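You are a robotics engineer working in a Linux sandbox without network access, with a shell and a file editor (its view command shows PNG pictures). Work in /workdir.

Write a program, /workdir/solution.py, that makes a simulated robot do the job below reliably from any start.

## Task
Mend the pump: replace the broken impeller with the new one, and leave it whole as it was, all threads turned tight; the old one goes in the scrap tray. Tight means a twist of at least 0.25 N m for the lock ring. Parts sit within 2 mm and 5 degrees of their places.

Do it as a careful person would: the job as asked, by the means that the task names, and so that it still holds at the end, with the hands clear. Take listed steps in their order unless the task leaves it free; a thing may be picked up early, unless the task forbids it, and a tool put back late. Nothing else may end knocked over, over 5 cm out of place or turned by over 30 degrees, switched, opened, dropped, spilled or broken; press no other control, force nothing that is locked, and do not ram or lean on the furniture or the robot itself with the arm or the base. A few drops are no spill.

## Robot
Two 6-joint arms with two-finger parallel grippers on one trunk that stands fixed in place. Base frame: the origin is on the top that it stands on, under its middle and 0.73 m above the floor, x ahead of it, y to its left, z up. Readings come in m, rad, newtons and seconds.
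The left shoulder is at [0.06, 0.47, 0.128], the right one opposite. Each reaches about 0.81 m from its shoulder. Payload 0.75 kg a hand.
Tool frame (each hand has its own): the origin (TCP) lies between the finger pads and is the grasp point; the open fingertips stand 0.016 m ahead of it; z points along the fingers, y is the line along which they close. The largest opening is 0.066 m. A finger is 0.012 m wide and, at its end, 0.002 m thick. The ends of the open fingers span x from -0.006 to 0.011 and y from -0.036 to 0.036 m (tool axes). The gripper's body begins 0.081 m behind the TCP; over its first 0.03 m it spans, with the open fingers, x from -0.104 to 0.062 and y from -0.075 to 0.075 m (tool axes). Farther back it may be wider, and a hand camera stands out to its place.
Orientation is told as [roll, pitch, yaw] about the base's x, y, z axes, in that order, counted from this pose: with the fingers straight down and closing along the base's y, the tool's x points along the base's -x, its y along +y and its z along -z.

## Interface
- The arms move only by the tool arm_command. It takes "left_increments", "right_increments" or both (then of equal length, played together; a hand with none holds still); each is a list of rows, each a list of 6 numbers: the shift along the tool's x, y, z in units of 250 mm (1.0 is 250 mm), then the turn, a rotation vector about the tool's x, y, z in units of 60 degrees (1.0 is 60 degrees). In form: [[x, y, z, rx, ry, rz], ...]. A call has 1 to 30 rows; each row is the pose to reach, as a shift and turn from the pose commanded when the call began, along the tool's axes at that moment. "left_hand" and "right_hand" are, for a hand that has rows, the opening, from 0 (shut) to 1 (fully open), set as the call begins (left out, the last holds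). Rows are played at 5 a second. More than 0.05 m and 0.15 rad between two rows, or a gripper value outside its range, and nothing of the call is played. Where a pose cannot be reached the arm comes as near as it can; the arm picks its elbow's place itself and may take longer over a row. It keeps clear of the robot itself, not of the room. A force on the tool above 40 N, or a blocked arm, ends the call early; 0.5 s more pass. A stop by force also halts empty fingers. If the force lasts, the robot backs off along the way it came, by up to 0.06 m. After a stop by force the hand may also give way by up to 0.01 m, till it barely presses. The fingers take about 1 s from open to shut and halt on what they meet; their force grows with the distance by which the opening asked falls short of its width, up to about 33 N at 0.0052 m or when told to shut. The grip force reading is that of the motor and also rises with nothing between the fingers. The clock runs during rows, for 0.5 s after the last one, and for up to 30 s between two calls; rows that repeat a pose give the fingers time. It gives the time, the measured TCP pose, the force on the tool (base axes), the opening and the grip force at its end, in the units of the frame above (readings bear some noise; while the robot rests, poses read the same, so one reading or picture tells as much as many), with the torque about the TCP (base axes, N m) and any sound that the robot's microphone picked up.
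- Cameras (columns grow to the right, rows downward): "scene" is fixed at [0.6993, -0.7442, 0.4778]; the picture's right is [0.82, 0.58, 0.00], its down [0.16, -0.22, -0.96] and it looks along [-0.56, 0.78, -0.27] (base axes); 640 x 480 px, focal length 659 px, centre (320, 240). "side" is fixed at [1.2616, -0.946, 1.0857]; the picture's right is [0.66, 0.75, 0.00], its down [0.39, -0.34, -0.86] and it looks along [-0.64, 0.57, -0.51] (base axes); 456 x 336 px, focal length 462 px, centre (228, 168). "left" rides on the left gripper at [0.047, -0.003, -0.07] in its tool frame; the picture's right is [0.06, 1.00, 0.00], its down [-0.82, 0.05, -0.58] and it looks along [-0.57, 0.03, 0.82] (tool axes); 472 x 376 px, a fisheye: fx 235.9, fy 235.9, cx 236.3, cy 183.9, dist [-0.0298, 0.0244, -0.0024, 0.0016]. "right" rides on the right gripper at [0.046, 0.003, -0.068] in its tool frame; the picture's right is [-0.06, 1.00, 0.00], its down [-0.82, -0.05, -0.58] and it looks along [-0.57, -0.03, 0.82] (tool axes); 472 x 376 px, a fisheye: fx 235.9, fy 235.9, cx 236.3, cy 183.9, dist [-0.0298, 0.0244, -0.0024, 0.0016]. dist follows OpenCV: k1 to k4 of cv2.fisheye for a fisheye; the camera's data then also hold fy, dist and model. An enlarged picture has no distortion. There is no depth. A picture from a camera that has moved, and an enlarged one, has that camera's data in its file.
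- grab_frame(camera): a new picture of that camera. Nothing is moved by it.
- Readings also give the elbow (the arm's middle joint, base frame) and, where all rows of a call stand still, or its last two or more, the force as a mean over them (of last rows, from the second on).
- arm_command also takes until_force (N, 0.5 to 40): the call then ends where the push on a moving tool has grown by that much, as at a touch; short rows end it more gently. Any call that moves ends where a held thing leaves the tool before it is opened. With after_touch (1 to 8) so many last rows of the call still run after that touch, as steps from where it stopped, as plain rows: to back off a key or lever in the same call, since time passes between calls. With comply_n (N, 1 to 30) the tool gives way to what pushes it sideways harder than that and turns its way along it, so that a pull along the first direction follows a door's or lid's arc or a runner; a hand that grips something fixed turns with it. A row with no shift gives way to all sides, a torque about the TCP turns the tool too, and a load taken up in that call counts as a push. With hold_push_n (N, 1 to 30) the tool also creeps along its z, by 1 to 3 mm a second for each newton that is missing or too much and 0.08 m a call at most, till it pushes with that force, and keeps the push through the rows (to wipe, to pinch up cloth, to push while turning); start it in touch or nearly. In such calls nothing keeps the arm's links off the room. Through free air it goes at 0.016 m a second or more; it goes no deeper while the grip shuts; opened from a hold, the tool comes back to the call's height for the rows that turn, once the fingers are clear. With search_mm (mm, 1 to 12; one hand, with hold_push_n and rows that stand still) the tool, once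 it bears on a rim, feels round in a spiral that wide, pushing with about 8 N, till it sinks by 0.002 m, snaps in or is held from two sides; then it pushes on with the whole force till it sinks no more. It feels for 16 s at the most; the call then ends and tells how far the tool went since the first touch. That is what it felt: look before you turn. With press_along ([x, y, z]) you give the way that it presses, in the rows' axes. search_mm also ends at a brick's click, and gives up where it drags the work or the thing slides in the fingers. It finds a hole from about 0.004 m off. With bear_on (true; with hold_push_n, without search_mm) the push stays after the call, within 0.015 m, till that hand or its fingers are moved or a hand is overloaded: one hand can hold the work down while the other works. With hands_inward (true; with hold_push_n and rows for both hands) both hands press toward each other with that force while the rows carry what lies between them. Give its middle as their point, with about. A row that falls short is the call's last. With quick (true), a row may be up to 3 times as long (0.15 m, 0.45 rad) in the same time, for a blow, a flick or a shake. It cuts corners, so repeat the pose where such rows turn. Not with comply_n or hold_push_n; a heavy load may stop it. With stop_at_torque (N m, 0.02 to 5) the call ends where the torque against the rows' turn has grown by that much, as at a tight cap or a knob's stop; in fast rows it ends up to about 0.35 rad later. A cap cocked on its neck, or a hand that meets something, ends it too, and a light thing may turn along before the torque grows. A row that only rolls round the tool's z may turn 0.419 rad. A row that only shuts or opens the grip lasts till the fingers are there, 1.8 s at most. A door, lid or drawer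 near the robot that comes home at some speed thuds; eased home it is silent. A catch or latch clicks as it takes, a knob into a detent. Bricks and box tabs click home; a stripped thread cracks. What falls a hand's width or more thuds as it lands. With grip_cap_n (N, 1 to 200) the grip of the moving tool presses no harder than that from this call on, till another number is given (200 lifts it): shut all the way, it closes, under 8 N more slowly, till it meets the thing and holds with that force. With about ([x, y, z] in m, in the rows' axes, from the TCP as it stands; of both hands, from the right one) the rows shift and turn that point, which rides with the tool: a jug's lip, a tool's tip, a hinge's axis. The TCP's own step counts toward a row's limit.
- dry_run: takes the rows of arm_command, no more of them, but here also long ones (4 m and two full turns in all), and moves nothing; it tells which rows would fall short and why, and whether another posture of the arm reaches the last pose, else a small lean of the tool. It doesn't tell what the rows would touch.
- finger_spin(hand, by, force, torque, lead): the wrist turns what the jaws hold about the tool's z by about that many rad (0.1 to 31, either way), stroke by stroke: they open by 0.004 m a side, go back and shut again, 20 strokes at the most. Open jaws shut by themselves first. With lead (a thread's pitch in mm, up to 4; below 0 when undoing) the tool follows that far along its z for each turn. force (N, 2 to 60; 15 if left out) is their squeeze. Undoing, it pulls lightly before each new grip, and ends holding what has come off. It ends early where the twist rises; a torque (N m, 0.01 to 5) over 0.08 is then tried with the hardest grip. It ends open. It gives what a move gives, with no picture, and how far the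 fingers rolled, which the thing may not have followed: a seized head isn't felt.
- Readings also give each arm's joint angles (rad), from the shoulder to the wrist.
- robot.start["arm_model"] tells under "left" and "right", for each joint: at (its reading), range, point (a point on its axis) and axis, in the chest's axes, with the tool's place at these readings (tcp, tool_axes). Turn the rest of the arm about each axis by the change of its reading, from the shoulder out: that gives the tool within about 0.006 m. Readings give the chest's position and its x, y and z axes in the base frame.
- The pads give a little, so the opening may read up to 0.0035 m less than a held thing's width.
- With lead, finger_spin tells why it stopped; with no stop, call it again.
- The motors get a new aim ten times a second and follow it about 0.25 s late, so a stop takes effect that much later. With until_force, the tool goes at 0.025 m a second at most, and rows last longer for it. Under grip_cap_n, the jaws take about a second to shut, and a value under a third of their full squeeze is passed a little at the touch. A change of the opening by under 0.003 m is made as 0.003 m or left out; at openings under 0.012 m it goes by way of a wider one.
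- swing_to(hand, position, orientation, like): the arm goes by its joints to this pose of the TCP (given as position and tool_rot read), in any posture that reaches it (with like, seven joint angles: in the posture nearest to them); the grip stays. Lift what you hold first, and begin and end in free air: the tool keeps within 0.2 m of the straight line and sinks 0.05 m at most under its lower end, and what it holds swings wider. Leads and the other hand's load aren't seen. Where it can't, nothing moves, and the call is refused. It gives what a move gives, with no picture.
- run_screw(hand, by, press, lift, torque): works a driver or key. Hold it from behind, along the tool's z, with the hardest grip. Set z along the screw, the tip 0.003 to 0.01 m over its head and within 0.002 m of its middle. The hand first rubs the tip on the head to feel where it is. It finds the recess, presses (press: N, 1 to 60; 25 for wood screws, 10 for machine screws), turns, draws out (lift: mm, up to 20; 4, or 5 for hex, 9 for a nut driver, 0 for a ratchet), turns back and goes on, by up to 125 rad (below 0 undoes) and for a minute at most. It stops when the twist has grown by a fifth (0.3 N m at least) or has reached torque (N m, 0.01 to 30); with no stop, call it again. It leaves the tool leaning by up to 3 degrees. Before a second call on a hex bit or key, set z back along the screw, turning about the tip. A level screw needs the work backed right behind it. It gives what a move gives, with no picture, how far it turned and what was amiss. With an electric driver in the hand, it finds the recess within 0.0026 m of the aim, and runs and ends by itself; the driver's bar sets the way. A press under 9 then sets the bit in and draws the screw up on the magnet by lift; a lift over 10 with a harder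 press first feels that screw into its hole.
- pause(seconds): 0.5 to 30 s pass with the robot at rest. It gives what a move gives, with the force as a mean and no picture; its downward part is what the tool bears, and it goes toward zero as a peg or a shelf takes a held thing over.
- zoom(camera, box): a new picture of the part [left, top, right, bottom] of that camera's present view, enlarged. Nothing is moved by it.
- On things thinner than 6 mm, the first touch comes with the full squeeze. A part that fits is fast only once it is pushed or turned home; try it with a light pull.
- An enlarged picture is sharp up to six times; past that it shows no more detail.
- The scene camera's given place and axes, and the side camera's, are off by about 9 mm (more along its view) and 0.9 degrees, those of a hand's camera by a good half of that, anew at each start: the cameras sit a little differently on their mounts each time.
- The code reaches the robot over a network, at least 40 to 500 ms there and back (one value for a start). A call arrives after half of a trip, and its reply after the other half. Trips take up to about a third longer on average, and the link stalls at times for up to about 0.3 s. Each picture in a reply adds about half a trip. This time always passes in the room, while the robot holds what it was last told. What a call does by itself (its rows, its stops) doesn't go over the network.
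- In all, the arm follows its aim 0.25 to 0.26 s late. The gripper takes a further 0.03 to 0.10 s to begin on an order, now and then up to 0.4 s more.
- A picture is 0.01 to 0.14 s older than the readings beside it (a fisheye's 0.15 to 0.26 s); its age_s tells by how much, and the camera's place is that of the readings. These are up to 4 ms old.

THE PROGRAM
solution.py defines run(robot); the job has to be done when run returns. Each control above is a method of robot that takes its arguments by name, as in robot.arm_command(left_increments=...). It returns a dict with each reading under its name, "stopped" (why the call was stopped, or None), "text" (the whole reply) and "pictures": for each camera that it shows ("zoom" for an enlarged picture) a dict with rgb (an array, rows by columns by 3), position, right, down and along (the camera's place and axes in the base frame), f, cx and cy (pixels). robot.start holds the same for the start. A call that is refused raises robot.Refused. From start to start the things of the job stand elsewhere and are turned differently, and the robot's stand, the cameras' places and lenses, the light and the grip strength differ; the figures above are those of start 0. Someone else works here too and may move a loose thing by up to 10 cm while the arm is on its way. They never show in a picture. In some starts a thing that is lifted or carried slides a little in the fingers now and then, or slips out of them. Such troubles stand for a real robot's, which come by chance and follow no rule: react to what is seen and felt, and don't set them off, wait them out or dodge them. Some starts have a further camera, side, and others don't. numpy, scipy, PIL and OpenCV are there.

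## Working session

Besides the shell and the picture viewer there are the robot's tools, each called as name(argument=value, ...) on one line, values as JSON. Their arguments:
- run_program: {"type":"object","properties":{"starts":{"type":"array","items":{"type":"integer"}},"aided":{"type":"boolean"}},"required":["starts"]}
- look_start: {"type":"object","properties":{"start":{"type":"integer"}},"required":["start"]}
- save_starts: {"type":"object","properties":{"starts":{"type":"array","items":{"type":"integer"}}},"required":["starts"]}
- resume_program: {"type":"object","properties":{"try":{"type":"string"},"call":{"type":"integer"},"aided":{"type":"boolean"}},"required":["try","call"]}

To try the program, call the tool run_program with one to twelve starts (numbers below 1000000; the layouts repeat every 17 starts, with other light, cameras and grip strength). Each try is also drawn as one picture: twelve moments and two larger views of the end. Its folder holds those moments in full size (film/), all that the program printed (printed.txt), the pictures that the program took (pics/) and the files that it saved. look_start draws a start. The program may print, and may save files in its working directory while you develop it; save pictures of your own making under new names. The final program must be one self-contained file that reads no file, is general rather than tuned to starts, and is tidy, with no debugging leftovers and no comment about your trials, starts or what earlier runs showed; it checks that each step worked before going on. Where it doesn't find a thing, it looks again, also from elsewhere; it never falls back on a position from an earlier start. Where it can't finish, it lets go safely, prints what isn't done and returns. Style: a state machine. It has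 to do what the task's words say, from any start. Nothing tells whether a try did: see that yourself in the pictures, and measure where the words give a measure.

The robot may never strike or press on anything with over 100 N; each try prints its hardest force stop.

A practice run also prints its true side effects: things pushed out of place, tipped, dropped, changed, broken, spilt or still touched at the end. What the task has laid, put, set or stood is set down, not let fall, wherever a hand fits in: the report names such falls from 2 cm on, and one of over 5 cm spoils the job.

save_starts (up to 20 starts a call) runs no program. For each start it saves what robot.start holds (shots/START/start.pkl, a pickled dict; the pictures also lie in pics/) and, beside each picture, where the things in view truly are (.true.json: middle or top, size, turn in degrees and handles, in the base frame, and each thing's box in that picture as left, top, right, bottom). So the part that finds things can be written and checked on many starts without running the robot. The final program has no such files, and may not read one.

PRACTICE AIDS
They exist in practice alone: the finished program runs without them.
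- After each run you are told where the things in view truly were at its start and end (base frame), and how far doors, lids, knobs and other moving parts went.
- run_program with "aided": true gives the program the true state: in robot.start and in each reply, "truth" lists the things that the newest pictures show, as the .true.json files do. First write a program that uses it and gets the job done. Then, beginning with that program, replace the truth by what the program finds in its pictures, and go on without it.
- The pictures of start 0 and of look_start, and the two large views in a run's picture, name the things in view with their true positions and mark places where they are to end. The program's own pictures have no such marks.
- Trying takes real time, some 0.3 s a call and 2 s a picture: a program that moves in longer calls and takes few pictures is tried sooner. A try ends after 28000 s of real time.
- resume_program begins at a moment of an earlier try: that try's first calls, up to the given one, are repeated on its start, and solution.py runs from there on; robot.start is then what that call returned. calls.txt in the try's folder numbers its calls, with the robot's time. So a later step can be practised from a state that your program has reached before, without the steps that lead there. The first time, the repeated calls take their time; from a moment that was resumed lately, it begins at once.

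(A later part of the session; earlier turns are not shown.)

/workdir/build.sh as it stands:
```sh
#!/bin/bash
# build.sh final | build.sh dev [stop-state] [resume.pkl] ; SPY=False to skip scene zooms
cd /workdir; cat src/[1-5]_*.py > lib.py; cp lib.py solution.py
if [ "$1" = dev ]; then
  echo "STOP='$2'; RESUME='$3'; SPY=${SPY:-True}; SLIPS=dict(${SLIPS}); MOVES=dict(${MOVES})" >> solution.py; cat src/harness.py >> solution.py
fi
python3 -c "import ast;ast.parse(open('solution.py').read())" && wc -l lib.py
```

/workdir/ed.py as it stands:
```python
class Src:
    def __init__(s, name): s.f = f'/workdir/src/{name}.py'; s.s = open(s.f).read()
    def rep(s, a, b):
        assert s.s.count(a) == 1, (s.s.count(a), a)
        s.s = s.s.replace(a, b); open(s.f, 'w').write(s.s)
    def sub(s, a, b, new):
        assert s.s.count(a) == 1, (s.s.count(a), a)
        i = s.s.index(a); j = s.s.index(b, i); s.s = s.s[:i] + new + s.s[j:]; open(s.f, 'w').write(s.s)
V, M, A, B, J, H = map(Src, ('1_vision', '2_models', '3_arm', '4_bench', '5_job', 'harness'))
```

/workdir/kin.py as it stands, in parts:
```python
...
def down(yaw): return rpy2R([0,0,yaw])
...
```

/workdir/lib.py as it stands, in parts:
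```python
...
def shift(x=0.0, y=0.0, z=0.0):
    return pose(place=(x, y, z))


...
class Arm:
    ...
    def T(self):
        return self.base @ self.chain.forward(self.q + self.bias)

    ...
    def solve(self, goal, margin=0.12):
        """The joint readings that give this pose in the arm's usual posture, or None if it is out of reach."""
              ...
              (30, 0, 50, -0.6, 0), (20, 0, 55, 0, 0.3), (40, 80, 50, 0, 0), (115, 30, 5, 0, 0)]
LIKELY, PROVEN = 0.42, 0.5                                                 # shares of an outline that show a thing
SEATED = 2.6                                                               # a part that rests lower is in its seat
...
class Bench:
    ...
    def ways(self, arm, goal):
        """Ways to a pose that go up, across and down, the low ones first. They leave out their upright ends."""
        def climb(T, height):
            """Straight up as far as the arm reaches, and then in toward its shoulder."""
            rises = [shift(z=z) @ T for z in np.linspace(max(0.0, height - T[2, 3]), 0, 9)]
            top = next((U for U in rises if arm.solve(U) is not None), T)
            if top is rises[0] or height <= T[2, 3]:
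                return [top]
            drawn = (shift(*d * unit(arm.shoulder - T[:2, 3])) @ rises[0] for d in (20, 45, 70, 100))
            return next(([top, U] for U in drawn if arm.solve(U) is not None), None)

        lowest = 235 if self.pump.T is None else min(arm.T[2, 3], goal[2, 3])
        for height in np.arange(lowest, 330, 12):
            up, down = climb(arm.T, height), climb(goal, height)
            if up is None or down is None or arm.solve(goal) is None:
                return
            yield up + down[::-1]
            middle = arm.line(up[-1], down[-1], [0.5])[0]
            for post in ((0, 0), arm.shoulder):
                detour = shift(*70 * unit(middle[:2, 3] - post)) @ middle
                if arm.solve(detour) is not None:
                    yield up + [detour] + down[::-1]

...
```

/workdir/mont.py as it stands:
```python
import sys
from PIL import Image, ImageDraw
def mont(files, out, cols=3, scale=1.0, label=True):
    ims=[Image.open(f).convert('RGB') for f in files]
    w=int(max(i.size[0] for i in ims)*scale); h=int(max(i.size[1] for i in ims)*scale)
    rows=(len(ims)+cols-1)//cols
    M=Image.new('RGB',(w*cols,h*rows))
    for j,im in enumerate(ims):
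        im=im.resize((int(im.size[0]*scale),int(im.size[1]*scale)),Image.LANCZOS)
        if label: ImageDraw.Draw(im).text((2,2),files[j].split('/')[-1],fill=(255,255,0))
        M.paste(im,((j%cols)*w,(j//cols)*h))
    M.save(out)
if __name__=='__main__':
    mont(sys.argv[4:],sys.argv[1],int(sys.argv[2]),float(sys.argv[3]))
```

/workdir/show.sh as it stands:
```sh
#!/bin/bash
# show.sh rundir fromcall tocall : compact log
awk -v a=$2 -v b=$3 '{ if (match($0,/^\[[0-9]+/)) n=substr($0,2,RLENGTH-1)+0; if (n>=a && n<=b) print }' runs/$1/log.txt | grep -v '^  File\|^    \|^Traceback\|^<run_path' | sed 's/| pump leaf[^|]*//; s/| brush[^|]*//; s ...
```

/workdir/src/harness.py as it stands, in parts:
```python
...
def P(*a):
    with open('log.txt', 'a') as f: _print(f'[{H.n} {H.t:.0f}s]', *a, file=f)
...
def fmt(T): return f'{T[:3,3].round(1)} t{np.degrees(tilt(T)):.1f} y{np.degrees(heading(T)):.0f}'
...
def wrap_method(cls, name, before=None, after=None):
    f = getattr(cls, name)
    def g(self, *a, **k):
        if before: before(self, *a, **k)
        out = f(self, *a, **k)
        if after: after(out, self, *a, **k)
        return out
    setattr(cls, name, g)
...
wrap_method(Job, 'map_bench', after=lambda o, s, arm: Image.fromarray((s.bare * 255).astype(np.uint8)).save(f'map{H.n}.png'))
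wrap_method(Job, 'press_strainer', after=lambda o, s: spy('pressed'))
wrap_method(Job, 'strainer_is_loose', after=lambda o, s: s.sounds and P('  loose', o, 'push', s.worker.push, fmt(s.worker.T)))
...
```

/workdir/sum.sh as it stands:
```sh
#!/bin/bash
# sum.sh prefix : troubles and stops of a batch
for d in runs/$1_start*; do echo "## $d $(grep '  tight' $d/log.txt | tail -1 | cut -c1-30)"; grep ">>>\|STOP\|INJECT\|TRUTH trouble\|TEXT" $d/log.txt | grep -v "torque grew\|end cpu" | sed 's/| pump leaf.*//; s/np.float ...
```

run_program(starts=[412,413,414,415,416,417,418,419,420,421,430,433], aided=true)

```text
start 412: the program ran to its end; ended at 809 s after 419 calls; force stops 0; side effects: none; picture: runs/059_start412/film.png
truly, at the start (base frame, m): new impeller middle [0.141, -0.158, 0.041], turned -161.0 degrees; pump cover middle [0.185, 0.05, 0.105], turned 90.0 degrees; slip ring middle [0.185, 0.05, 0.09], turned 90.0 degrees; lock ring middle [0.185, 0.05, 0.082], turned 90.0 degrees; inlet strainer middle [0.185, 0.05, 0.133], turned 90.0 degrees; scrap tray top [0.184, 0.298, 0.004], turned 108.0 degrees; scrap tray middle [0.184, 0.298, 0.018], turned 108.0 degrees; pump body middle [0.185, 0.05, 0.038], turned 90.0 degrees
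truly, at the end (base frame, m): new impeller middle [0.185, 0.049, 0.056], turned -163.0 degrees; wear plate middle [0.185, 0.05, 0.08], turned 91.0 degrees; sealing ring middle [0.184, 0.05, 0.081], turned 90.0 degrees; pump cover middle [0.185, 0.049, 0.105], turned 88.0 degrees; slip ring middle [0.185, 0.049, 0.09], turned 89.0 degrees; lock ring middle [0.185, 0.05, 0.082], turned 76.0 degrees; inlet strainer middle [0.185, 0.049, 0.133], turned 88.0 degrees; broken impeller middle [0.182, 0.299, 0.036], turned 91.0 degrees; scrap tray top [0.184, 0.297, 0.004], turned 108.0 degrees; scrap tray middle [0.184, 0.297, 0.018], turned 108.0 degrees; pump parts board middle [0.097, -0.222, 0.019], turned 81.0 degrees; pump body middle [0.185, 0.05, 0.038], turned 90.0 degrees
[419 808s] The pump is mended.
[419 808s] end cpu 87

start 413: the program ran to its end; ended at 807 s after 407 calls; force stops 0; side effects: none; picture: runs/059_start413/film.png
truly, at the start (base frame, m): new impeller middle [0.288, -0.037, 0.018], turned -45.0 degrees; pump cover middle [0.185, 0.05, 0.105], turned 90.0 degrees; slip ring middle [0.185, 0.05, 0.09], turned 90.0 degrees; lock ring middle [0.185, 0.05, 0.082], turned 90.0 degrees; inlet strainer middle [0.185, 0.05, 0.133], turned 90.0 degrees; scrap tray top [0.131, 0.281, 0.004], turned 102.0 degrees; scrap tray middle [0.131, 0.281, 0.018], turned 102.0 degrees; pump body middle [0.185, 0.05, 0.038], turned 90.0 degrees; pump parts board middle [0.123, -0.222, 0.019], turned 94.0 degrees
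truly, at the end (base frame, m): new impeller middle [0.185, 0.051, 0.056], turned 159.0 degrees; pump cover middle [0.185, 0.051, 0.105], turned 90.0 degrees; slip ring middle [0.185, 0.051, 0.09], turned 89.0 degrees; lock ring middle [0.185, 0.05, 0.082], turned 76.0 degrees; inlet strainer middle [0.185, 0.051, 0.133], turned 90.0 degrees; broken impeller middle [0.125, 0.287, 0.036], turned 90.0 degrees; scrap tray top [0.131, 0.281, 0.004], turned 102.0 degrees; scrap tray middle [0.131, 0.281, 0.018], turned 102.0 degrees; pump parts board middle [0.123, -0.222, 0.019], turned 94.0 degrees; pump body middle [0.185, 0.05, 0.038], turned 90.0 degrees
[407 807s] The pump is mended.
[407 807s] end cpu 74

start 414: the program ran to its end; ended at 731 s after 415 calls; force stops 0; side effects: none; picture: runs/059_start414/film.png
truly, at the start (base frame, m): new impeller middle [0.087, -0.183, 0.041], turned -174.0 degrees; pump cover middle [0.185, 0.05, 0.105], turned 90.0 degrees; slip ring middle [0.185, 0.05, 0.09], turned 90.0 degrees; lock ring middle [0.185, 0.05, 0.082], turned 90.0 degrees; inlet strainer middle [0.185, 0.05, 0.133], turned 90.0 degrees; scrap tray top [0.074, 0.264, 0.004], turned 96.0 degrees; scrap tray middle [0.074, 0.264, 0.018], turned 96.0 degrees; pump body middle [0.185, 0.05, 0.038], turned 90.0 degrees
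truly, at the end (base frame, m): new impeller middle [0.184, 0.05, 0.056], turned -172.0 degrees; wear plate middle [0.184, 0.05, 0.08], turned 89.0 degrees; sealing ring middle [0.185, 0.051, 0.081], turned 84.0 degrees; pump cover middle [0.184, 0.049, 0.105], turned 85.0 degrees; slip ring middle [0.184, 0.049, 0.09], turned 69.0 degrees; lock ring middle [0.184, 0.05, 0.082], turned 26.0 degrees; inlet strainer middle [0.184, 0.049, 0.133], turned 85.0 degrees; broken impeller middle [0.073, 0.268, 0.036], turned 90.0 degrees; scrap tray middle [0.074, 0.264, 0.018], turned 96.0 degrees; pump parts board middle [0.095, -0.218, 0.019], turned 93.0 degrees; pump body middle [0.184, 0.05, 0.038], turned 90.0 degrees
[415 731s] The pump is mended.
[415 731s] end cpu 72

start 415: the program ran to its end; ended at 794 s after 407 calls; force stops 0; side effects: none; picture: runs/059_start415/film.png
truly, at the start (base frame, m): new impeller middle [0.167, -0.229, 0.041], turned -178.0 degrees; pump cover middle [0.185, 0.05, 0.105], turned 90.0 degrees; slip ring middle [0.185, 0.05, 0.09], turned 90.0 degrees; lock ring middle [0.185, 0.05, 0.082], turned 90.0 degrees; inlet strainer middle [0.185, 0.05, 0.133], turned 90.0 degrees; scrap tray top [0.071, 0.242, 0.004], turned 76.0 degrees; pump body middle [0.185, 0.05, 0.038], turned 90.0 degrees; scrap tray middle [0.071, 0.242, 0.018], turned 76.0 degrees; pump parts board middle [0.077, -0.223, 0.019], turned 95.0 degrees
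truly, at the end (base frame, m): new impeller middle [0.185, 0.05, 0.056], turned 180.0 degrees; wear plate middle [0.185, 0.05, 0.08], turned 90.0 degrees; sealing ring middle [0.185, 0.05, 0.081], turned 90.0 degrees; pump cover middle [0.185, 0.049, 0.105], turned 88.0 degrees; slip ring middle [0.185, 0.049, 0.09], turned 87.0 degrees; lock ring middle [0.185, 0.05, 0.082], turned 72.0 degrees; inlet strainer middle [0.185, 0.049, 0.133], turned 88.0 degrees; broken impeller middle [0.071, 0.244, 0.036], turned 90.0 degrees; scrap tray top [0.071, 0.242, 0.004], turned 76.0 degrees; scrap tray middle [0.071, 0.242, 0.018], turned 76.0 degrees; pump parts board middle [0.077, -0.223, 0.019], turned 95.0 degrees; pump body middle [0.185, 0.05, 0.038], turned 90.0 degrees
[407 794s] The pump is mended.
[407 794s] end cpu 83

start 416: the program ran to its end; ended at 766 s after 391 calls; force stops 0; side effects: dp impeller on the floor; picture: runs/059_start416/film.png
truly, at the start (base frame, m): new impeller middle [0.274, -0.194, 0.018], turned 88.0 degrees; pump cover middle [0.185, 0.05, 0.105], turned 90.0 degrees; slip ring middle [0.185, 0.05, 0.09], turned 90.0 degrees; lock ring middle [0.185, 0.05, 0.082], turned 90.0 degrees; inlet strainer middle [0.185, 0.05, 0.133], turned 90.0 degrees; scrap tray top [0.158, 0.288, 0.004], turned 112.0 degrees; scrap tray middle [0.158, 0.288, 0.018], turned 112.0 degrees; pump body middle [0.185, 0.05, 0.038], turned 90.0 degrees
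truly, at the end (base frame, m): new impeller middle [1.012, -0.278, -0.712], turned -147.0 degrees; wear plate middle [0.263, 0.161, 0.01], turned 95.0 degrees; sealing ring middle [0.263, 0.161, 0.011], turned 95.0 degrees; pump cover middle [0.07, 0.116, 0.021], turned 90.0 degrees; lock ring middle [0.07, 0.115, 0.015], turned -92.0 degrees; inlet strainer middle [0.07, 0.116, 0.049], turned 90.0 degrees; broken impeller middle [0.155, 0.297, 0.036], turned 90.0 degrees; scrap tray top [0.158, 0.288, 0.004], turned 112.0 degrees; scrap tray middle [0.158, 0.288, 0.018], turned 112.0 degrees; pump body middle [0.185, 0.05, 0.038], turned 90.0 degrees; pump parts board middle [0.071, -0.214, 0.019], turned 84.0 degrees
[225 412s] fit_new: the new impeller slipped out of the fingers
[255 478s] fit_new: the new impeller is nowhere to be seen
[282 535s] fit_new: the new impeller is nowhere to be seen
[309 593s] fit_new: the new impeller is nowhere to be seen
[336 650s] fit_new: the new impeller is nowhere to be seen
[363 708s] fit_new: the new impeller is nowhere to be seen
[390 765s] fit_new: the new impeller is nowhere to be seen
[391 765s] Not done: the pump is open and has no impeller.
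[391 765s] end cpu 105

start 417: the program ran to its end; ended at 745 s after 405 calls; force stops 0; side effects: none; picture: runs/059_start417/film.png
truly, at the start (base frame, m): new impeller middle [0.21, -0.165, 0.041], turned -73.0 degrees; pump cover middle [0.185, 0.05, 0.105], turned 90.0 degrees; slip ring middle [0.185, 0.05, 0.09], turned 90.0 degrees; lock ring middle [0.185, 0.05, 0.082], turned 90.0 degrees; inlet strainer middle [0.185, 0.05, 0.133], turned 90.0 degrees; scrap tray top [0.089, 0.238, 0.004], turned 85.0 degrees; scrap tray middle [0.089, 0.238, 0.018], turned 85.0 degrees; pump body middle [0.185, 0.05, 0.038], turned 90.0 degrees
truly, at the end (base frame, m): new impeller middle [0.185, 0.049, 0.056], turned -73.0 degrees; wear plate middle [0.185, 0.05, 0.08], turned 89.0 degrees; sealing ring middle [0.185, 0.049, 0.081], turned 90.0 degrees; pump cover middle [0.185, 0.049, 0.105], turned 86.0 degrees; slip ring middle [0.185, 0.049, 0.09], turned 85.0 degrees; lock ring middle [0.185, 0.05, 0.082], turned 87.0 degrees; inlet strainer middle [0.185, 0.049, 0.133], turned 86.0 degrees; broken impeller middle [0.091, 0.244, 0.036], turned 91.0 degrees; scrap tray top [0.089, 0.238, 0.004], turned 85.0 degrees; scrap tray middle [0.089, 0.238, 0.018], turned 85.0 degrees; pump parts board middle [0.074, -0.201, 0.019], turned 91.0 degrees; pump body middle [0.185, 0.05, 0.038], turned 90.0 degrees
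[405 745s] The pump is mended.
[405 745s] end cpu 78

start 418: the program ran to its end; ended at 796 s after 422 calls; force stops 0; side effects: none; picture: runs/059_start418/film.png
truly, at the start (base frame, m): new impeller middle [0.162, -0.207, 0.041], turned 111.0 degrees; pump cover middle [0.185, 0.0, 0.105], turned 90.0 degrees; slip ring middle [0.185, 0.0, 0.09], turned 90.0 degrees; lock ring middle [0.185, 0.0, 0.082], turned 90.0 degrees; inlet strainer middle [0.185, 0.0, 0.133], turned 90.0 degrees; scrap tray top [0.148, 0.263, 0.004], turned 79.0 degrees; pump body middle [0.185, 0.0, 0.038], turned 90.0 degrees; scrap tray middle [0.148, 0.263, 0.018], turned 79.0 degrees; pump parts board middle [0.107, -0.233, 0.019], turned 91.0 degrees
truly, at the end (base frame, m): new impeller middle [0.185, 0.001, 0.056], turned 110.0 degrees; wear plate middle [0.185, 0.001, 0.08], turned 90.0 degrees; sealing ring middle [0.185, 0.002, 0.081], turned 100.0 degrees; pump cover middle [0.185, 0.001, 0.105], turned 86.0 degrees; slip ring middle [0.185, 0.001, 0.09], turned 74.0 degrees; lock ring middle [0.185, 0.001, 0.082], turned 82.0 degrees; inlet strainer middle [0.185, 0.001, 0.133], turned 86.0 degrees; broken impeller middle [0.148, 0.266, 0.036], turned 94.0 degrees; scrap tray top [0.148, 0.263, 0.004], turned 79.0 degrees; scrap tray middle [0.148, 0.263, 0.018], turned 79.0 degrees; pump parts board middle [0.107, -0.233, 0.019], turned 91.0 degrees
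[422 796s] The pump is mended.
[422 796s] end cpu 69

start 419: the program ran to its end; ended at 756 s after 404 calls; force stops 0; side effects: none; picture: runs/059_start419/film.png
truly, at the start (base frame, m): new impeller middle [0.12, -0.201, 0.041], turned -89.0 degrees; pump cover middle [0.185, 0.05, 0.105], turned 90.0 degrees; slip ring middle [0.185, 0.05, 0.09], turned 90.0 degrees; lock ring middle [0.185, 0.05, 0.082], turned 90.0 degrees; inlet strainer middle [0.185, 0.05, 0.133], turned 90.0 degrees; scrap tray top [0.14, 0.237, 0.004], turned 79.0 degrees; pump body middle [0.185, 0.05, 0.038], turned 90.0 degrees; scrap tray middle [0.14, 0.237, 0.018], turned 79.0 degrees; pump parts board middle [0.112, -0.225, 0.019], turned 74.0 degrees
truly, at the end (base frame, m): new impeller middle [0.185, 0.05, 0.056], turned -89.0 degrees; wear plate middle [0.185, 0.05, 0.08], turned 89.0 degrees; sealing ring middle [0.186, 0.05, 0.081], turned 89.0 degrees; pump cover middle [0.186, 0.049, 0.105], turned 86.0 degrees; slip ring middle [0.186, 0.049, 0.09], turned 83.0 degrees; lock ring middle [0.185, 0.05, 0.082], turned 76.0 degrees; inlet strainer middle [0.186, 0.049, 0.133], turned 86.0 degrees; broken impeller middle [0.14, 0.238, 0.036], turned 93.0 degrees; scrap tray top [0.14, 0.236, 0.004], turned 79.0 degrees; scrap tray middle [0.14, 0.236, 0.018], turned 79.0 degrees; pump parts board middle [0.112, -0.225, 0.019], turned 74.0 degrees; pump body middle [0.185, 0.05, 0.038], turned 90.0 degrees
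[404 756s] The pump is mended.
[404 756s] end cpu 82

start 420: the program ran to its end; ended at 855 s after 423 calls; force stops 0; side effects: none; picture: runs/059_start420/film.png
truly, at the start (base frame, m): new impeller middle [0.106, -0.208, 0.041], turned -41.0 degrees; pump cover middle [0.135, 0.0, 0.105], turned 90.0 degrees; slip ring middle [0.135, 0.0, 0.09], turned 90.0 degrees; lock ring middle [0.135, 0.0, 0.082], turned 90.0 degrees; inlet strainer middle [0.135, 0.0, 0.133], turned 90.0 degrees; scrap tray top [0.09, 0.206, 0.004], turned 72.0 degrees; pump body middle [0.135, 0.0, 0.038], turned 90.0 degrees; scrap tray middle [0.09, 0.206, 0.018], turned 72.0 degrees; pump parts board middle [0.084, -0.224, 0.019], turned 91.0 degrees
truly, at the end (base frame, m): new impeller middle [0.134, 0.001, 0.056], turned -49.0 degrees; wear plate middle [0.135, 0.002, 0.08], turned 94.0 degrees; sealing ring middle [0.135, 0.002, 0.081], turned 94.0 degrees; pump cover middle [0.135, 0.001, 0.105], turned 88.0 degrees; slip ring middle [0.135, 0.001, 0.09], turned 87.0 degrees; lock ring middle [0.135, 0.001, 0.082], turned 77.0 degrees; inlet strainer middle [0.135, 0.001, 0.133], turned 88.0 degrees; broken impeller middle [0.089, 0.211, 0.036], turned 98.0 degrees; scrap tray top [0.09, 0.206, 0.004], turned 72.0 degrees; scrap tray middle [0.09, 0.206, 0.018], turned 72.0 degrees; pump parts board middle [0.084, -0.224, 0.019], turned 91.0 degrees
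[423 854s] The pump is mended.
[423 854s] end cpu 72

start 421: the program ran to its end; ended at 740 s after 411 calls; force stops 0; side effects: none; picture: runs/059_start421/film.png
truly, at the start (base frame, m): new impeller middle [0.123, -0.18, 0.041], turned -160.0 degrees; pump cover middle [0.135, 0.05, 0.105], turned 90.0 degrees; slip ring middle [0.135, 0.05, 0.09], turned 90.0 degrees; lock ring middle [0.135, 0.05, 0.082], turned 90.0 degrees; inlet strainer middle [0.135, 0.05, 0.133], turned 90.0 degrees; scrap tray top [0.047, 0.278, 0.004], turned 89.0 degrees; scrap tray middle [0.047, 0.278, 0.018], turned 89.0 degrees; pump body middle [0.135, 0.05, 0.038], turned 90.0 degrees
truly, at the end (base frame, m): new impeller middle [0.135, 0.05, 0.056], turned -158.0 degrees; wear plate middle [0.135, 0.049, 0.08], turned 80.0 degrees; sealing ring middle [0.135, 0.049, 0.081], turned 79.0 degrees; pump cover middle [0.135, 0.049, 0.105], turned 81.0 degrees; slip ring middle [0.135, 0.049, 0.09], turned 72.0 degrees; lock ring middle [0.135, 0.05, 0.082], turned 83.0 degrees; inlet strainer middle [0.135, 0.049, 0.133], turned 81.0 degrees; broken impeller middle [0.049, 0.311, 0.036], turned 90.0 degrees; scrap tray top [0.047, 0.277, 0.004], turned 89.0 degrees; scrap tray middle [0.047, 0.277, 0.018], turned 89.0 degrees; pump parts board middle [0.043, -0.2, 0.019], turned 89.0 degrees
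[411 740s] The pump is mended.
[411 740s] end cpu 73

start 430: the program ran to its end; ended at 751 s after 421 calls; force stops 0; side effects: none; picture: runs/059_start430/film.png
truly, at the start (base frame, m): new impeller middle [0.288, -0.037, 0.018], turned -45.0 degrees; pump cover middle [0.185, 0.05, 0.105], turned 90.0 degrees; slip ring middle [0.185, 0.05, 0.09], turned 90.0 degrees; lock ring middle [0.185, 0.05, 0.082], turned 90.0 degrees; inlet strainer middle [0.185, 0.05, 0.133], turned 90.0 degrees; scrap tray top [0.131, 0.281, 0.004], turned 102.0 degrees; scrap tray middle [0.131, 0.281, 0.018], turned 102.0 degrees; pump body middle [0.185, 0.05, 0.038], turned 90.0 degrees; pump parts board middle [0.123, -0.222, 0.019], turned 94.0 degrees
truly, at the end (base frame, m): new impeller middle [0.185, 0.049, 0.056], turned 167.0 degrees; pump cover middle [0.185, 0.049, 0.105], turned 89.0 degrees; slip ring middle [0.185, 0.049, 0.09], turned 84.0 degrees; lock ring middle [0.185, 0.049, 0.082], turned 79.0 degrees; inlet strainer middle [0.185, 0.049, 0.133], turned 89.0 degrees; broken impeller middle [0.128, 0.284, 0.036], turned 90.0 degrees; scrap tray top [0.131, 0.281, 0.004], turned 102.0 degrees; scrap tray middle [0.131, 0.281, 0.018], turned 102.0 degrees; pump parts board middle [0.123, -0.222, 0.019], turned 94.0 degrees; pump body middle [0.185, 0.049, 0.038], turned 90.0 degrees
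[421 751s] The pump is mended.
[421 751s] end cpu 76

start 433: the program ran to its end; ended at 780 s after 422 calls; force stops 0; side effects: none; picture: runs/059_start433/film.png
truly, at the start (base frame, m): new impeller middle [0.274, -0.194, 0.018], turned 88.0 degrees; pump cover middle [0.185, 0.05, 0.105], turned 90.0 degrees; slip ring middle [0.185, 0.05, 0.09], turned 90.0 degrees; lock ring middle [0.185, 0.05, 0.082], turned 90.0 degrees; inlet strainer middle [0.185, 0.05, 0.133], turned 90.0 degrees; scrap tray top [0.158, 0.288, 0.004], turned 112.0 degrees; scrap tray middle [0.158, 0.288, 0.018], turned 112.0 degrees; pump body middle [0.185, 0.05, 0.038], turned 90.0 degrees
truly, at the end (base frame, m): new impeller middle [0.182, 0.047, 0.056], turned 178.0 degrees; wear plate middle [0.182, 0.047, 0.08], turned 92.0 degrees; sealing ring middle [0.182, 0.047, 0.081], turned 91.0 degrees; pump cover middle [0.181, 0.046, 0.105], turned 90.0 degrees; slip ring middle [0.181, 0.047, 0.09], turned 89.0 degrees; lock ring middle [0.182, 0.047, 0.082], turned 75.0 degrees; inlet strainer middle [0.181, 0.046, 0.133], turned 90.0 degrees; broken impeller middle [0.155, 0.294, 0.036], turned 94.0 degrees; scrap tray top [0.158, 0.288, 0.004], turned 112.0 degrees; scrap tray middle [0.158, 0.288, 0.018], turned 112.0 degrees; pump parts board middle [0.071, -0.214, 0.019], turned 84.0 degrees
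[422 780s] The pump is mended.
[422 780s] end cpu 86
```

```bash
cd /workdir; ./show.sh 059_start416 185 230 240; ls runs/059_start416/*.jpg | awk -F/ '{print $3}' | grep "02[0-3]"; sed -n 212,230p runs/059_start416/calls.txt; ./sum.sh 059
```

```text
[187 334s] TRUTH released body [185. 50.] 90.0 | new impel [ 89 -244 18] t72 | wear plat [ 78 111 10] t0 | sealing r [ 78 111 11] t0 | pump cove [-115 66 21] t0 | lock ring [-115 65 15] t0 | inlet str [-115 66 49] t0 | broken im [-30 247 36
[188 334s] see old impeller 0.82 d [-1. 3.8 -1.2 -0.1 -0.1 -0. ] [146.9 296.8 1.4] t0.2 y0
[188 334s] ===== fit_new cpu 40
[191 343s] see_pump pump 0.68 leaning [180.9 60.6 4.2] t2.3 y-3
[193 347s] see_pump pump 0.68 leaning [178. 61.8 1.9] t3.0 y-3
[195 353s] see_pump pump 0.63 leaning [177.2 59.9 2.4] t2.9 y-4
[197 361s] see_pump pump 0.72 leaning [179.7 60.9 3.2] t3.3 y-3
[200 367s] see_pump pump 0.72 leaning [178.2 62. 5.3] t3.7 y-3
[202 371s] see_pump pump 0.72 leaning [181.5 65.4 5.5] t3.0 y-3
[204 374s] see_pump pump 0.68 leaning [186.3 60.4 6.1] t2.3 y-4
[204 374s] calibrated right [-0. 0.1 0.3 -1.7 1.9 -2.4] err 0.87 [183.9 46.3 0. ] t0.0 y-1 mount [-7.5 -2.5 15.8]
[206 379s] patches (66, 105, 156) [(270, -198, 0)]
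[208 383s] patches (66, 105, 156) [(270, -200, 0)]
[209 383s] identify new impeller 0.68 d [ 1.5 3.5 -3.8 0. 0. -4.4] [ 237.9 -191.5 5.6] t72.2 y-4
[209 383s] identify new impeller 0.28 d [ 1.6 1.5 -5.6 0.2 0.1 0.2] [ 262.9 -195.9 -6.4] t0.2 y0
[209 383s] identify new impeller 0.59 d [-1.1 -6.4 -6. -0.1 0. 15.8] [ 238.3 -189.3 5.3] t72.2 y1
[209 383s] identify new impeller 0.24 d [ 0.5 0.1 -1.1 -0. -0. -2.2] [ 263.2 -175.1 6.9] t72.2 y-33
[209 383s] plan new impeller ('right', (49.0), '[ 298.7 -196.1 30. ] t143.9 y-4', '[175.6 45.8 89.5] t143.9 y75')
[212 391s] see new impeller 0.83 d [-4. 0.9 -0.8 0.1 0.8 -0.2] [ 233.8 -190.5 5.1] t73.0 y-5
[214 394s] see new impeller 0.75 d [ 0.9 0.2 0.8 -0. 0.1 0. ] [ 234.8 -190.4 6. ] t73.1 y-4
[215 396s] settled [-0.8 0.2 0.5]
[217 399s] see new impeller 0.73 d [ 0.4 -0.4 0.7 0. 0. -0. ] [ 235.2 -190.8 6.7] t73.1 y-5
[219 402s] settled [ 0.5 -0. -0.4]
[221 405s] closed new impeller w 10.6 hold [ 1.7 -0. 0.4]
[223 408s] see_load new impeller 0.66 d [-0.5 -0.1 -0.9 0.6 -0.1 -0.1] [ 235.6 -190.1 26.6] t73.1 y-4
[224 408s] TRUTH picked body [185. 50.] 90.0 | new impel [ 89 -243 38] t72 | wear plat [ 78 111 10] t0 | sealing r [ 78 111 11] t0 | pump cove [-115 66 21] t0 | lock ring [-115 65 15] t0 | inlet str [-115 66 49] t0 | broken im [-30 247 36] 
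[225 412s] STOP stopped in row 9 (right hand): the held thing left the tool; the commanded pose is now the measured one
[225 412s] TEXT heard: thud
[225 412s] >>> fit_new: the new impeller slipped out of the fingers
[225 412s] Traceback (most recent call last):

[226 412s] TRUTH trouble body [185. 50.] 90.0 | new impel [ 840 -249 -703] t133 | wear plat [ 78 111 10] t0 | sealing r [ 78 111 11] t0 | pump cove [-115 66 21] t0 | lock ring [-115 65 15] t0 | inlet str [-115 66 49] t0 | broken im [-30 247
[228 417s] ===== fit_new cpu 54
m0020_9_leaning.jpg
m0022_10_leaning.jpg
m0200_43_leaning.jpg
m0202_44_leaning.jpg
m0204_45_leaning.jpg
m0209_46_identify.jpg
m0209_47_identify.jpg
m0209_48_identify.jpg
m0209_49_identify.jpg
m0212_50_see.jpg
m0214_51_see.jpg
m0217_52_see.jpg
m0223_53_see_load.jpg
m0231_54_see_pump.jpg
m0231_55_see_inside.jpg
m0231_56_see_inside.jpg
m0231_57_see_inside.jpg
m0231_58_see_inside.jpg
m0231_59_see_inside.jpg
m0231_60_see_inside.jpg
m0233_61_see_pump.jpg
m0233_62_see_inside.jpg
m0233_63_see_inside.jpg
m0233_64_see_inside.jpg
m0233_65_see_inside.jpg
m0233_66_see_inside.jpg
m0233_67_see_inside.jpg
s0224_picked.jpg
s0226_trouble.jpg
212 391.4 s zoom
213 394.1 s arm_command
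214 394.2 s zoom
215 396.2 s arm_command
216 398.6 s arm_command
217 398.8 s zoom
218 400.7 s arm_command
219 402.2 s arm_command
220 403.7 s arm_command
221 404.7 s arm_command
222 407.6 s arm_command
223 407.7 s zoom
224 408.4 s zoom
225 411.8 s arm_command
226 411.9 s zoom
227 413.5 s arm_command
228 416.7 s arm_command
229 420.0 s arm_command
230 424.5 s arm_command
## runs/059_start412 [410 788s]   tight 0.55 [181.1
[419 808s] >>> The pump is mended.
## runs/059_start413 [398 785s]   tight 0.50 [186.3
[407 807s] >>> The pump is mended.
## runs/059_start414 [406 712s]   tight 0.51 [186.5
[415 731s] >>> The pump is mended.
## runs/059_start415 [398 772s]   tight 0.51 [188.1
[407 794s] >>> The pump is mended.
## runs/059_start416 
[225 412s] STOP stopped in row 9 (right hand): the held thing left the tool; the commanded pose is now the measured one
[225 412s] TEXT heard: thud
[225 412s] >>> fit_new: the new impeller slipped out of the fingers
[226 412s] TRUTH trouble body [185. 50.] 90.0 | new impel [ 840 -249 -703] t133 | wear plat [ 78 111 10] t0 | sealing r [ 78 111 11] t0 | pump cove [-115 66 21] t0 | lock ring [-115 65 15] t0 | inlet str [-115 66 49] t0 | broken im [-30 247 36] t0
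[255 478s] >>> fit_new: the new impeller is nowhere to be seen
[256 478s] TRUTH trouble body [185. 50.] 90.0 | new impel [ 827 -328 -712] t72 | wear plat [ 78 111 10] t0 | sealing r [ 78 111 11] t0 | pump cove [-115 66 21] t0 | lock ring [-115 65 15] t0 | inlet str [-115 66 49] t0 | broken im [-30 247 36] t0
[282 535s] >>> fit_new: the new impeller is nowhere to be seen
[283 535s] TRUTH trouble body [185. 50.] 90.0 | new impel [ 827 -328 -712] t72 | wear plat [ 78 111 10] t0 | sealing r [ 78 111 11] t0 | pump cove [-115 66 21] t0 | lock ring [-115 65 15] t0 | inlet str [-115 66 49] t0 | broken im [-30 247 36] t0
[309 593s] >>> fit_new: the new impeller is nowhere to be seen
[310 593s] TRUTH trouble body [185. 50.] 90.0 | new impel [ 827 -328 -712] t72 | wear plat [ 78 111 10] t0 | sealing r [ 78 111 11] t0 | pump cove [-115 66 21] t0 | lock ring [-115 65 15] t0 | inlet str [-115 66 49] t0 | broken im [-30 247 36] t0
[336 650s] >>> fit_new: the new impeller is nowhere to be seen
[337 650s] TRUTH trouble body [185. 50.] 90.0 | new impel [ 827 -328 -712] t72 | wear plat [ 78 111 10] t0 | sealing r [ 78 111 11] t0 | pump cove [-115 66 21] t0 | lock ring [-115 65 15] t0 | inlet str [-115 66 49] t0 | broken im [-30 247 36] t0
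[363 708s] >>> fit_new: the new impeller is nowhere to be seen
[364 708s] TRUTH trouble body [185. 50.] 90.0 | new impel [ 827 -328 -712] t72 | wear plat [ 78 111 10] t0 | sealing r [ 78 111 11] t0 | pump cove [-115 66 21] t0 | lock ring [-115 65 15] t0 | inlet str [-115 66 49] t0 | broken im [-30 247 36] t0
## runs/059_start417 [396 726s]   tight 0.52 [178.7
[405 745s] >>> The pump is mended.
## runs/059_start418 [413 776s]   tight 0.53 [200.7
[422 796s] >>> The pump is mended.
## runs/059_start419 [395 736s]   tight 0.58 [177.6
[404 756s] >>> The pump is mended.
## runs/059_start420 [414 834s]   tight 0.50 [124.3
[423 854s] >>> The pump is mended.
## runs/059_start421 [402 720s]   tight 0.53 [131. 
[411 740s] >>> The pump is mended.
## runs/059_start430 [412 731s]   tight 0.55 [186.8
[421 751s] >>> The pump is mended.
## runs/059_start433 [413 760s]   tight 0.54 [171.8
[422 780s] >>> The pump is mended.
```

```bash
cd /workdir; python3 mont.py /tmp/m.png 3 0.8 runs/059_start416/m0217_52_see.jpg runs/059_start416/m0223_53_see_load.jpg runs/059_start416/s0224_picked.jpg runs/059_start416/s0226_trouble.jpg shots/8/pics/*scene.png shots/5/pics/*scene.png; grep -h "left the tool" runs/*/log.txt | wc -l; grep "left the tool" runs/*/log.txt | cut -c1-140
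```

```text
24
runs/034_start31/log.txt:[145 238s] STOP stopped in row 4 (left hand): the held thing left the tool; the commanded pose is now the measured 
runs/035_start35/log.txt:[131 222s] STOP stopped in row 8 (left hand): the held thing left the tool; the commanded pose is now the measured 
runs/035_start35/log.txt:[202 358s] STOP stopped in row 10 (left hand): the held thing left the tool; the commanded pose is now the measured
runs/035_start37/log.txt:[133 263s] STOP stopped in row 9 (left hand): the held thing left the tool; the commanded pose is now the measured 
runs/035_start42/log.txt:[133 270s] STOP stopped in row 9 (left hand): the held thing left the tool; the commanded pose is now the measured 
runs/035_start49/log.txt:[135 250s] STOP stopped in row 7 (left hand): the held thing left the tool; the commanded pose is now the measured 
runs/035_start49/log.txt:[167 319s] STOP stopped in row 8 (left hand): the held thing left the tool; the commanded pose is now the measured 
runs/035_start49/log.txt:[185 358s] STOP stopped in row 8 (left hand): the held thing left the tool; the commanded pose is now the measured 
runs/036_start27/log.txt:[152 277s] STOP stopped in row 10 (left hand): the held thing left the tool; the commanded pose is now the measured
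runs/036_start27/log.txt:[184 341s] STOP stopped in row 11 (left hand): the held thing left the tool; the commanded pose is now the measured
runs/036_start30/log.txt:[129 272s] STOP stopped in row 11 (left hand): the held thing left the tool; the commanded pose is now the measured
runs/036_start37/log.txt:[136 266s] STOP stopped in row 11 (left hand): the held thing left the tool; the commanded pose is now the measured
runs/036_start42/log.txt:[135 269s] STOP stopped in row 8 (left hand): the held thing left the tool; the commanded pose is now the measured 
runs/036_start42/log.txt:[153 313s] STOP stopped in row 9 (left hand): the held thing left the tool; the commanded pose is now the measured 
runs/036_start42/log.txt:[184 387s] STOP stopped in row 9 (left hand): the held thing left the tool; the commanded pose is now the measured 
runs/036_start49/log.txt:[129 232s] STOP stopped in row 9 (left hand): the held thing left the tool; the commanded pose is now the measured 
runs/044_start205/log.txt:[111 220s] STOP stopped in row 14 (left hand): the held thing left the tool; the commanded pose is now the measure
runs/044_start30/log.txt:[404 922s] STOP stopped in row 6 (left hand): the held thing left the tool; the commanded pose is now the measured 
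runs/046_start27/log.txt:[379 662s] STOP stopped in row 11 (left hand): the held thing left the tool; the commanded pose is now the measured
runs/046_start30/log.txt:[136 290s] STOP stopped in row 8 (left hand): the held thing left the tool; the commanded pose is now the measured 
runs/051_start309/log.txt:[307 597s] STOP stopped in row 7 (left hand): the held thing left the tool; the commanded pose is now the measured
runs/051_start313/log.txt:[232 470s] STOP stopped in row 11 (right hand): the held thing left the tool; the commanded pose is now the measur
runs/053_start326/log.txt:[133 275s] STOP stopped in row 9 (right hand): the held thing left the tool; the commanded pose is now the measure
runs/059_start416/log.txt:[225 412s] STOP stopped in row 9 (right hand): the held thing left the tool; the commanded pose is now the measure
```

View /tmp/m.png

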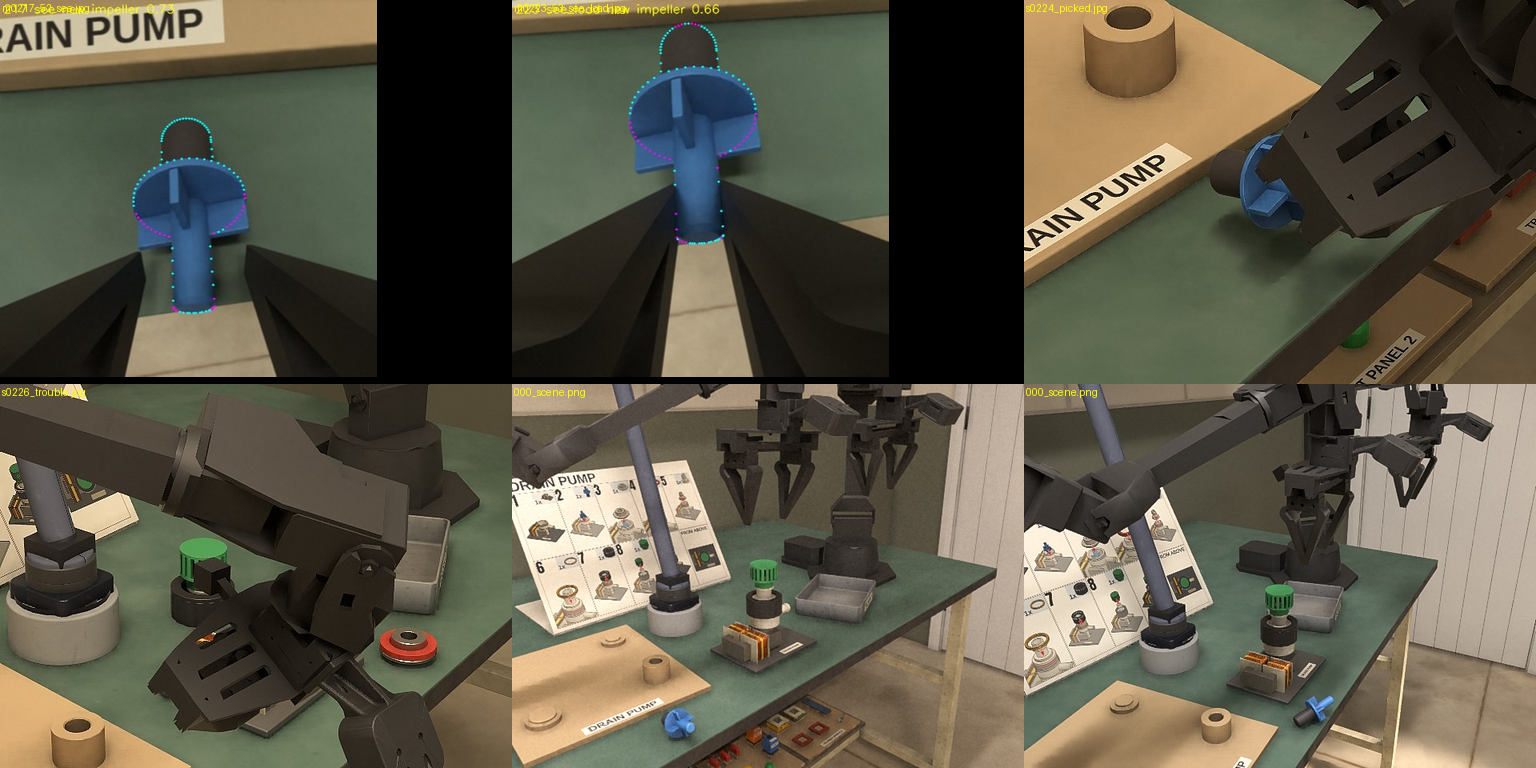

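```bash
cd /workdir; python3 - <<'EOF'
from ed import *
B.rep('''            yield up + down[::-1]
            middle''', '''            inward = min(arm.T[0, 3] - INBOARD, up[-1][2, 3] - arm.T[2, 3])
            if arm.load and inward > 10 and arm.solve(shift(-inward) @ up[-1]) is not None:
                yield [arm.T, shift(-inward) @ up[-1]] + down[::-1]
            yield up + down[::-1]
            middle''')
B.rep('''LIKELY, PROVEN =''', '''INBOARD = 215                                                              # a rising load leaves the edge, for this x
LIKELY, PROVEN =''')
H.rep("wrap_method(Job, 'press_strainer',", "wrap_method(Arm, 'go', before=lambda s, goal, step=25, touching=False: sys._getframe(2).f_code.co_name == 'travel' and s.load and P('    leg', fmt(s.T), '->', fmt(goal)))\nwrap_method(Job, 'press_strainer',")
EOF
ls runs/059_start416/state_fit_new* runs/059_start413/state_fit_new* runs/059_start433/state_fit_new* runs/059_start430/state_fit_new*; ./build.sh dev fit_plate /workdir/runs/059_start416/state_fit_new_188.pkl
```

```text
runs/059_start413/state_fit_new_181.pkl
runs/059_start416/state_fit_new_188.pkl
runs/059_start416/state_fit_new_228.pkl
runs/059_start416/state_fit_new_256.pkl
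runs/059_start416/state_fit_new_283.pkl
runs/059_start416/state_fit_new_310.pkl
runs/059_start416/state_fit_new_337.pkl
runs/059_start416/state_fit_new_364.pkl
runs/059_start430/state_fit_new_189.pkl
runs/059_start433/state_fit_new_192.pkl
1694 lib.py
```

resume_program(try="059_start416", call=188, aided=true)

```text
start 416: the program ran to its end; ended at 527 s after 92 calls; force stops 0; side effects: none; picture: runs/060_start416/film.png
truly, at the start (base frame, m): new impeller middle [0.274, -0.194, 0.018], turned 88.0 degrees; pump cover middle [0.185, 0.05, 0.105], turned 90.0 degrees; slip ring middle [0.185, 0.05, 0.09], turned 90.0 degrees; lock ring middle [0.185, 0.05, 0.082], turned 90.0 degrees; inlet strainer middle [0.185, 0.05, 0.133], turned 90.0 degrees; scrap tray top [0.158, 0.288, 0.004], turned 112.0 degrees; scrap tray middle [0.158, 0.288, 0.018], turned 112.0 degrees; pump body middle [0.185, 0.05, 0.038], turned 90.0 degrees
truly, at the end (base frame, m): new impeller middle [0.185, 0.05, 0.056], turned -69.0 degrees; wear plate middle [0.263, 0.161, 0.01], turned 95.0 degrees; sealing ring middle [0.263, 0.161, 0.011], turned 95.0 degrees; pump cover middle [0.07, 0.116, 0.021], turned 90.0 degrees; slip ring middle [0.07, 0.116, 0.007], turned 90.0 degrees; lock ring middle [0.07, 0.115, 0.015], turned -92.0 degrees; inlet strainer middle [0.07, 0.116, 0.049], turned 90.0 degrees; broken impeller middle [0.155, 0.297, 0.036], turned 90.0 degrees; scrap tray top [0.158, 0.288, 0.004], turned 112.0 degrees; pump body middle [0.185, 0.05, 0.038], turned 90.0 degrees; scrap tray middle [0.158, 0.288, 0.018], turned 112.0 degrees; pump parts board middle [0.071, -0.214, 0.019], turned 84.0 degrees; pump leaflet middle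 [-0.214, 0.032, 0.133], turned 89.0 degrees
[225 410s] fit_new: the new impeller slipped out of the fingers
[280 526s] end cpu 27
```

```bash
cd /workdir; ./show.sh 060_start416 208 300 240 | grep -v "see_inside\|colour"
```

```text
[209 383s] patches (66, 105, 156) [(270, -200, 0)]
[210 383s] identify new impeller 0.65 d [ 1.4 3.4 -3.5 0. 0. -4.4] [ 237.8 -191.5 5.9] t72.2 y-4
[210 383s] identify new impeller 0.36 d [-11.4 1.8 -7.3 0.2 -0.1 -0.4] [ 263.4 -195.9 -5.8] t0.2 y-0
[210 383s] identify new impeller 0.64 d [-1.4 -8. -5.6 -0.1 0. 17.8] [ 237.8 -191.2 5.8] t72.2 y2
[210 383s] identify new impeller 0.26 d [-0.6 1.1 -3. 0.1 -0. 0.1] [ 285.9 -164.2 8. ] t72.3 y31
[210 383s] plan new impeller ('right', (49.0), '[ 298.5 -196.1 30.3] t143.9 y-4', '[175.6 45.8 89.5] t143.9 y75')
[213 391s] see new impeller 0.89 d [-4.2 0.6 -1.7 0.1 0.8 -0.1] [ 233.5 -190.8 4.5] t73.0 y-4
[215 394s] see new impeller 0.76 d [ 0.9 0. 1.2 -0. -0. 0. ] [ 234.4 -190.8 5.8] t73.0 y-4
[216 396s] settled [-0.2 -0.8 -1.3]
[218 398s] see new impeller 0.72 d [ 0.6 -0.1 0.8 0. -0. -0.1] [ 235. -190.8 6.5] t73.0 y-5
[219 400s] settled [0.4 0.3 0.8]
[221 403s] closed new impeller w 10.6 hold [ 0.8 -0. 1.8]
[223 406s] see_load new impeller 0.71 d [-0.5 0. -0.7 -0.3 -0.1 0. ] [ 235.4 -190.4 24.2] t73.2 y-5
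[224 406s] TRUTH picked body [185. 50.] 90.0 | new impel [ 89 -244 35] t73 | sealing r [ 78 111 11] t0 | pump cove [-115 66 21] t0 | slip ring [-115 66 7] t0 | lock ring [-115 65 15] t0 | inlet str [-115 66 49] t0 | broken im [-30 247 36] t
[224 406s] leg [ 297.4 -195.7 48.2] t142.7 y-5 -> [ 215. -195.7 168.2] t142.7 y-5
[225 410s] STOP stopped in row 9 (right hand): the held thing left the tool; the commanded pose is now the measured one
[225 410s] >>> fit_new: the new impeller slipped out of the fingers
[225 410s] Traceback (most recent call last):

[226 410s] TRUTH trouble body [185. 50.] 90.0 | new impel [ 62 -271 18] t72 | wear plat [ 78 111 10] t0 | sealing r [ 78 111 11] t0 | pump cove [-115 66 21] t0 | slip ring [-115 66 7] t0 | lock ring [-115 65 15] t0 | inlet str [-115 66 49] 
[228 415s] ===== fit_new cpu 14
[231 423s] see_pump pump 0.54 d [ 0.2 -0.2 0.5 0. -0.2 -0.2] [177.2 50.1 0.5] t0.2 y0
[233 429s] see_pump pump 0.52 d [-0.1 0.2 0.7 0.2 -0. -0.1] [176.9 50.7 0.7] t0.2 y0
[233 429s] inspected new impeller False
[236 440s] patches (66, 105, 156) [(242, -226, 0)]
[238 443s] patches (66, 105, 156) [(242, -228, 0)]
[239 443s] identify new impeller 0.77 d [ 3.8 5.2 -3.8 0.1 0. -8.2] [ 214.3 -206.1 5. ] t72.2 y-23
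[239 443s] identify new impeller 0.27 d [-4.7 3.5 -6.9 0.1 -0.1 -3.1] [ 240.2 -224.3 -6.3] t0.2 y-3
[239 443s] identify new impeller 0.72 d [-3.6 -4.8 -6.3 -0.1 -0. 14.1] [ 214.4 -206. 4.5] t72.1 y-14
[239 443s] identify new impeller 0.27 d [ 0.3 0.5 0.2 0. 0. -3.2] [ 205.3 -232.1 6.9] t72.2 y-3
[239 443s] plan new impeller ('right', (46.0), '[ 266.7 -237.2 29.3] t143.9 y-31', '[176.2 45.7 90.2] t143.6 y83')
[242 452s] see new impeller 0.70 d [-4.5 1.6 -0.9 0.4 0.6 -0.4] [ 209.7 -204.3 4.3] t72.9 y-24
[244 455s] see new impeller 0.61 d [ 0.5 -0.4 1.6 0.1 0.2 0.2] [ 210.2 -204.8 6. ] t73.2 y-24
[245 457s] settled [ 0. 0. -0.4]
[247 459s] see new impeller 0.53 d [ 0.5 -0.3 0.9 0.2 0.2 -0.1] [ 210.6 -205.1 7.1] t73.4 y-24
[249 463s] settled [ 0.5 -0.7 -0.5]
[251 465s] closed new impeller w 10.6 hold [ 0.7 0. -0.1]
[253 468s] see_load new impeller 0.65 d [-0.3 -0. -0.4 -0.2 -0.8 0. ] [ 210.7 -205.9 27.7] t72.9 y-24
[254 468s] TRUTH picked body [185. 50.] 90.0 | new impel [ 61 -272 39] t72 | pump cove [-115 66 21] t0 | slip ring [-115 66 7] t0 | lock ring [-115 65 15] t0 | inlet str [-115 66 49] t0
[254 468s] leg [ 263.5 -237.2 50.6] t142.2 y-31 -> [ 215. -237.2 158.6] t142.2 y-31
[255 473s] leg [ 215.6 -238.5 158.8] t142.4 y-31 -> [176.3 46.3 158.6] t144.7 y83
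[256 479s] leg [176.2 44.7 156. ] t145.3 y83 -> [176.3 46.3 137.1] t144.7 y83
[258 481s] see_load new impeller 0.59 d [-0. -0. 0. -0. 0. 0.] [176.8 51.2 70.6] t0.1 y105
[258 481s] see_pump pump 0.76 d [-0.8 0. -0.6 0.5 -0.1 0.9] [176.2 51. -0.6] t0.5 y1
[260 484s] see_load new impeller 0.49 d [ 0.1 -0.1 -0.3 0.1 -0.5 -0. ] [177. 52.7 57. ] t1.0 y106
[260 484s] see_load new impeller 0.47 d [ 0.7 -0.2 -1.1 0.3 -3.3 -0. ] [177.5 54.4 57.3] t3.9 y106
[260 484s] see_pump pump 0.64 d [ 0.1 0. -0.4 0.5 -0.1 -0. ] [176.3 51.1 -0.4] t0.5 y1
[264 492s] settled [-0.6 0.7 0.8]
[273 511s] lowered new impeller rest 0.6 xy [0.8 0.1] f [-0.2, 1.1, 8.6]
[277 517s] TRUTH released body [185. 50.] 90.0 | new impel [ 0 0 56] t0 | pump cove [-115 66 21] t0 | slip ring [-115 66 7] t0 | lock ring [-115 65 15] t0 | inlet str [-115 66 49] t0 | broken im [-30 247 36] t0 
[280 526s] see_pump pump 0.59 d [ 1.2 -0.4 0.3 -0. -0.2 -0.7] [177.5 50. 0.3] t0.2 y0
[280 526s] inspected new impeller (array([ 0.2, -0. , 0.3]), (0.4))
[280 526s] ===== fit_plate cpu 27
[280 526s] >>> end cpu 27
```

```bash
cd /workdir; SLIPS="open_top=(5,110),remove_plate=(15,110),fit_plate=(15,130),fit_top=(15,150)" ./build.sh dev
```

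```text
1694 lib.py
```

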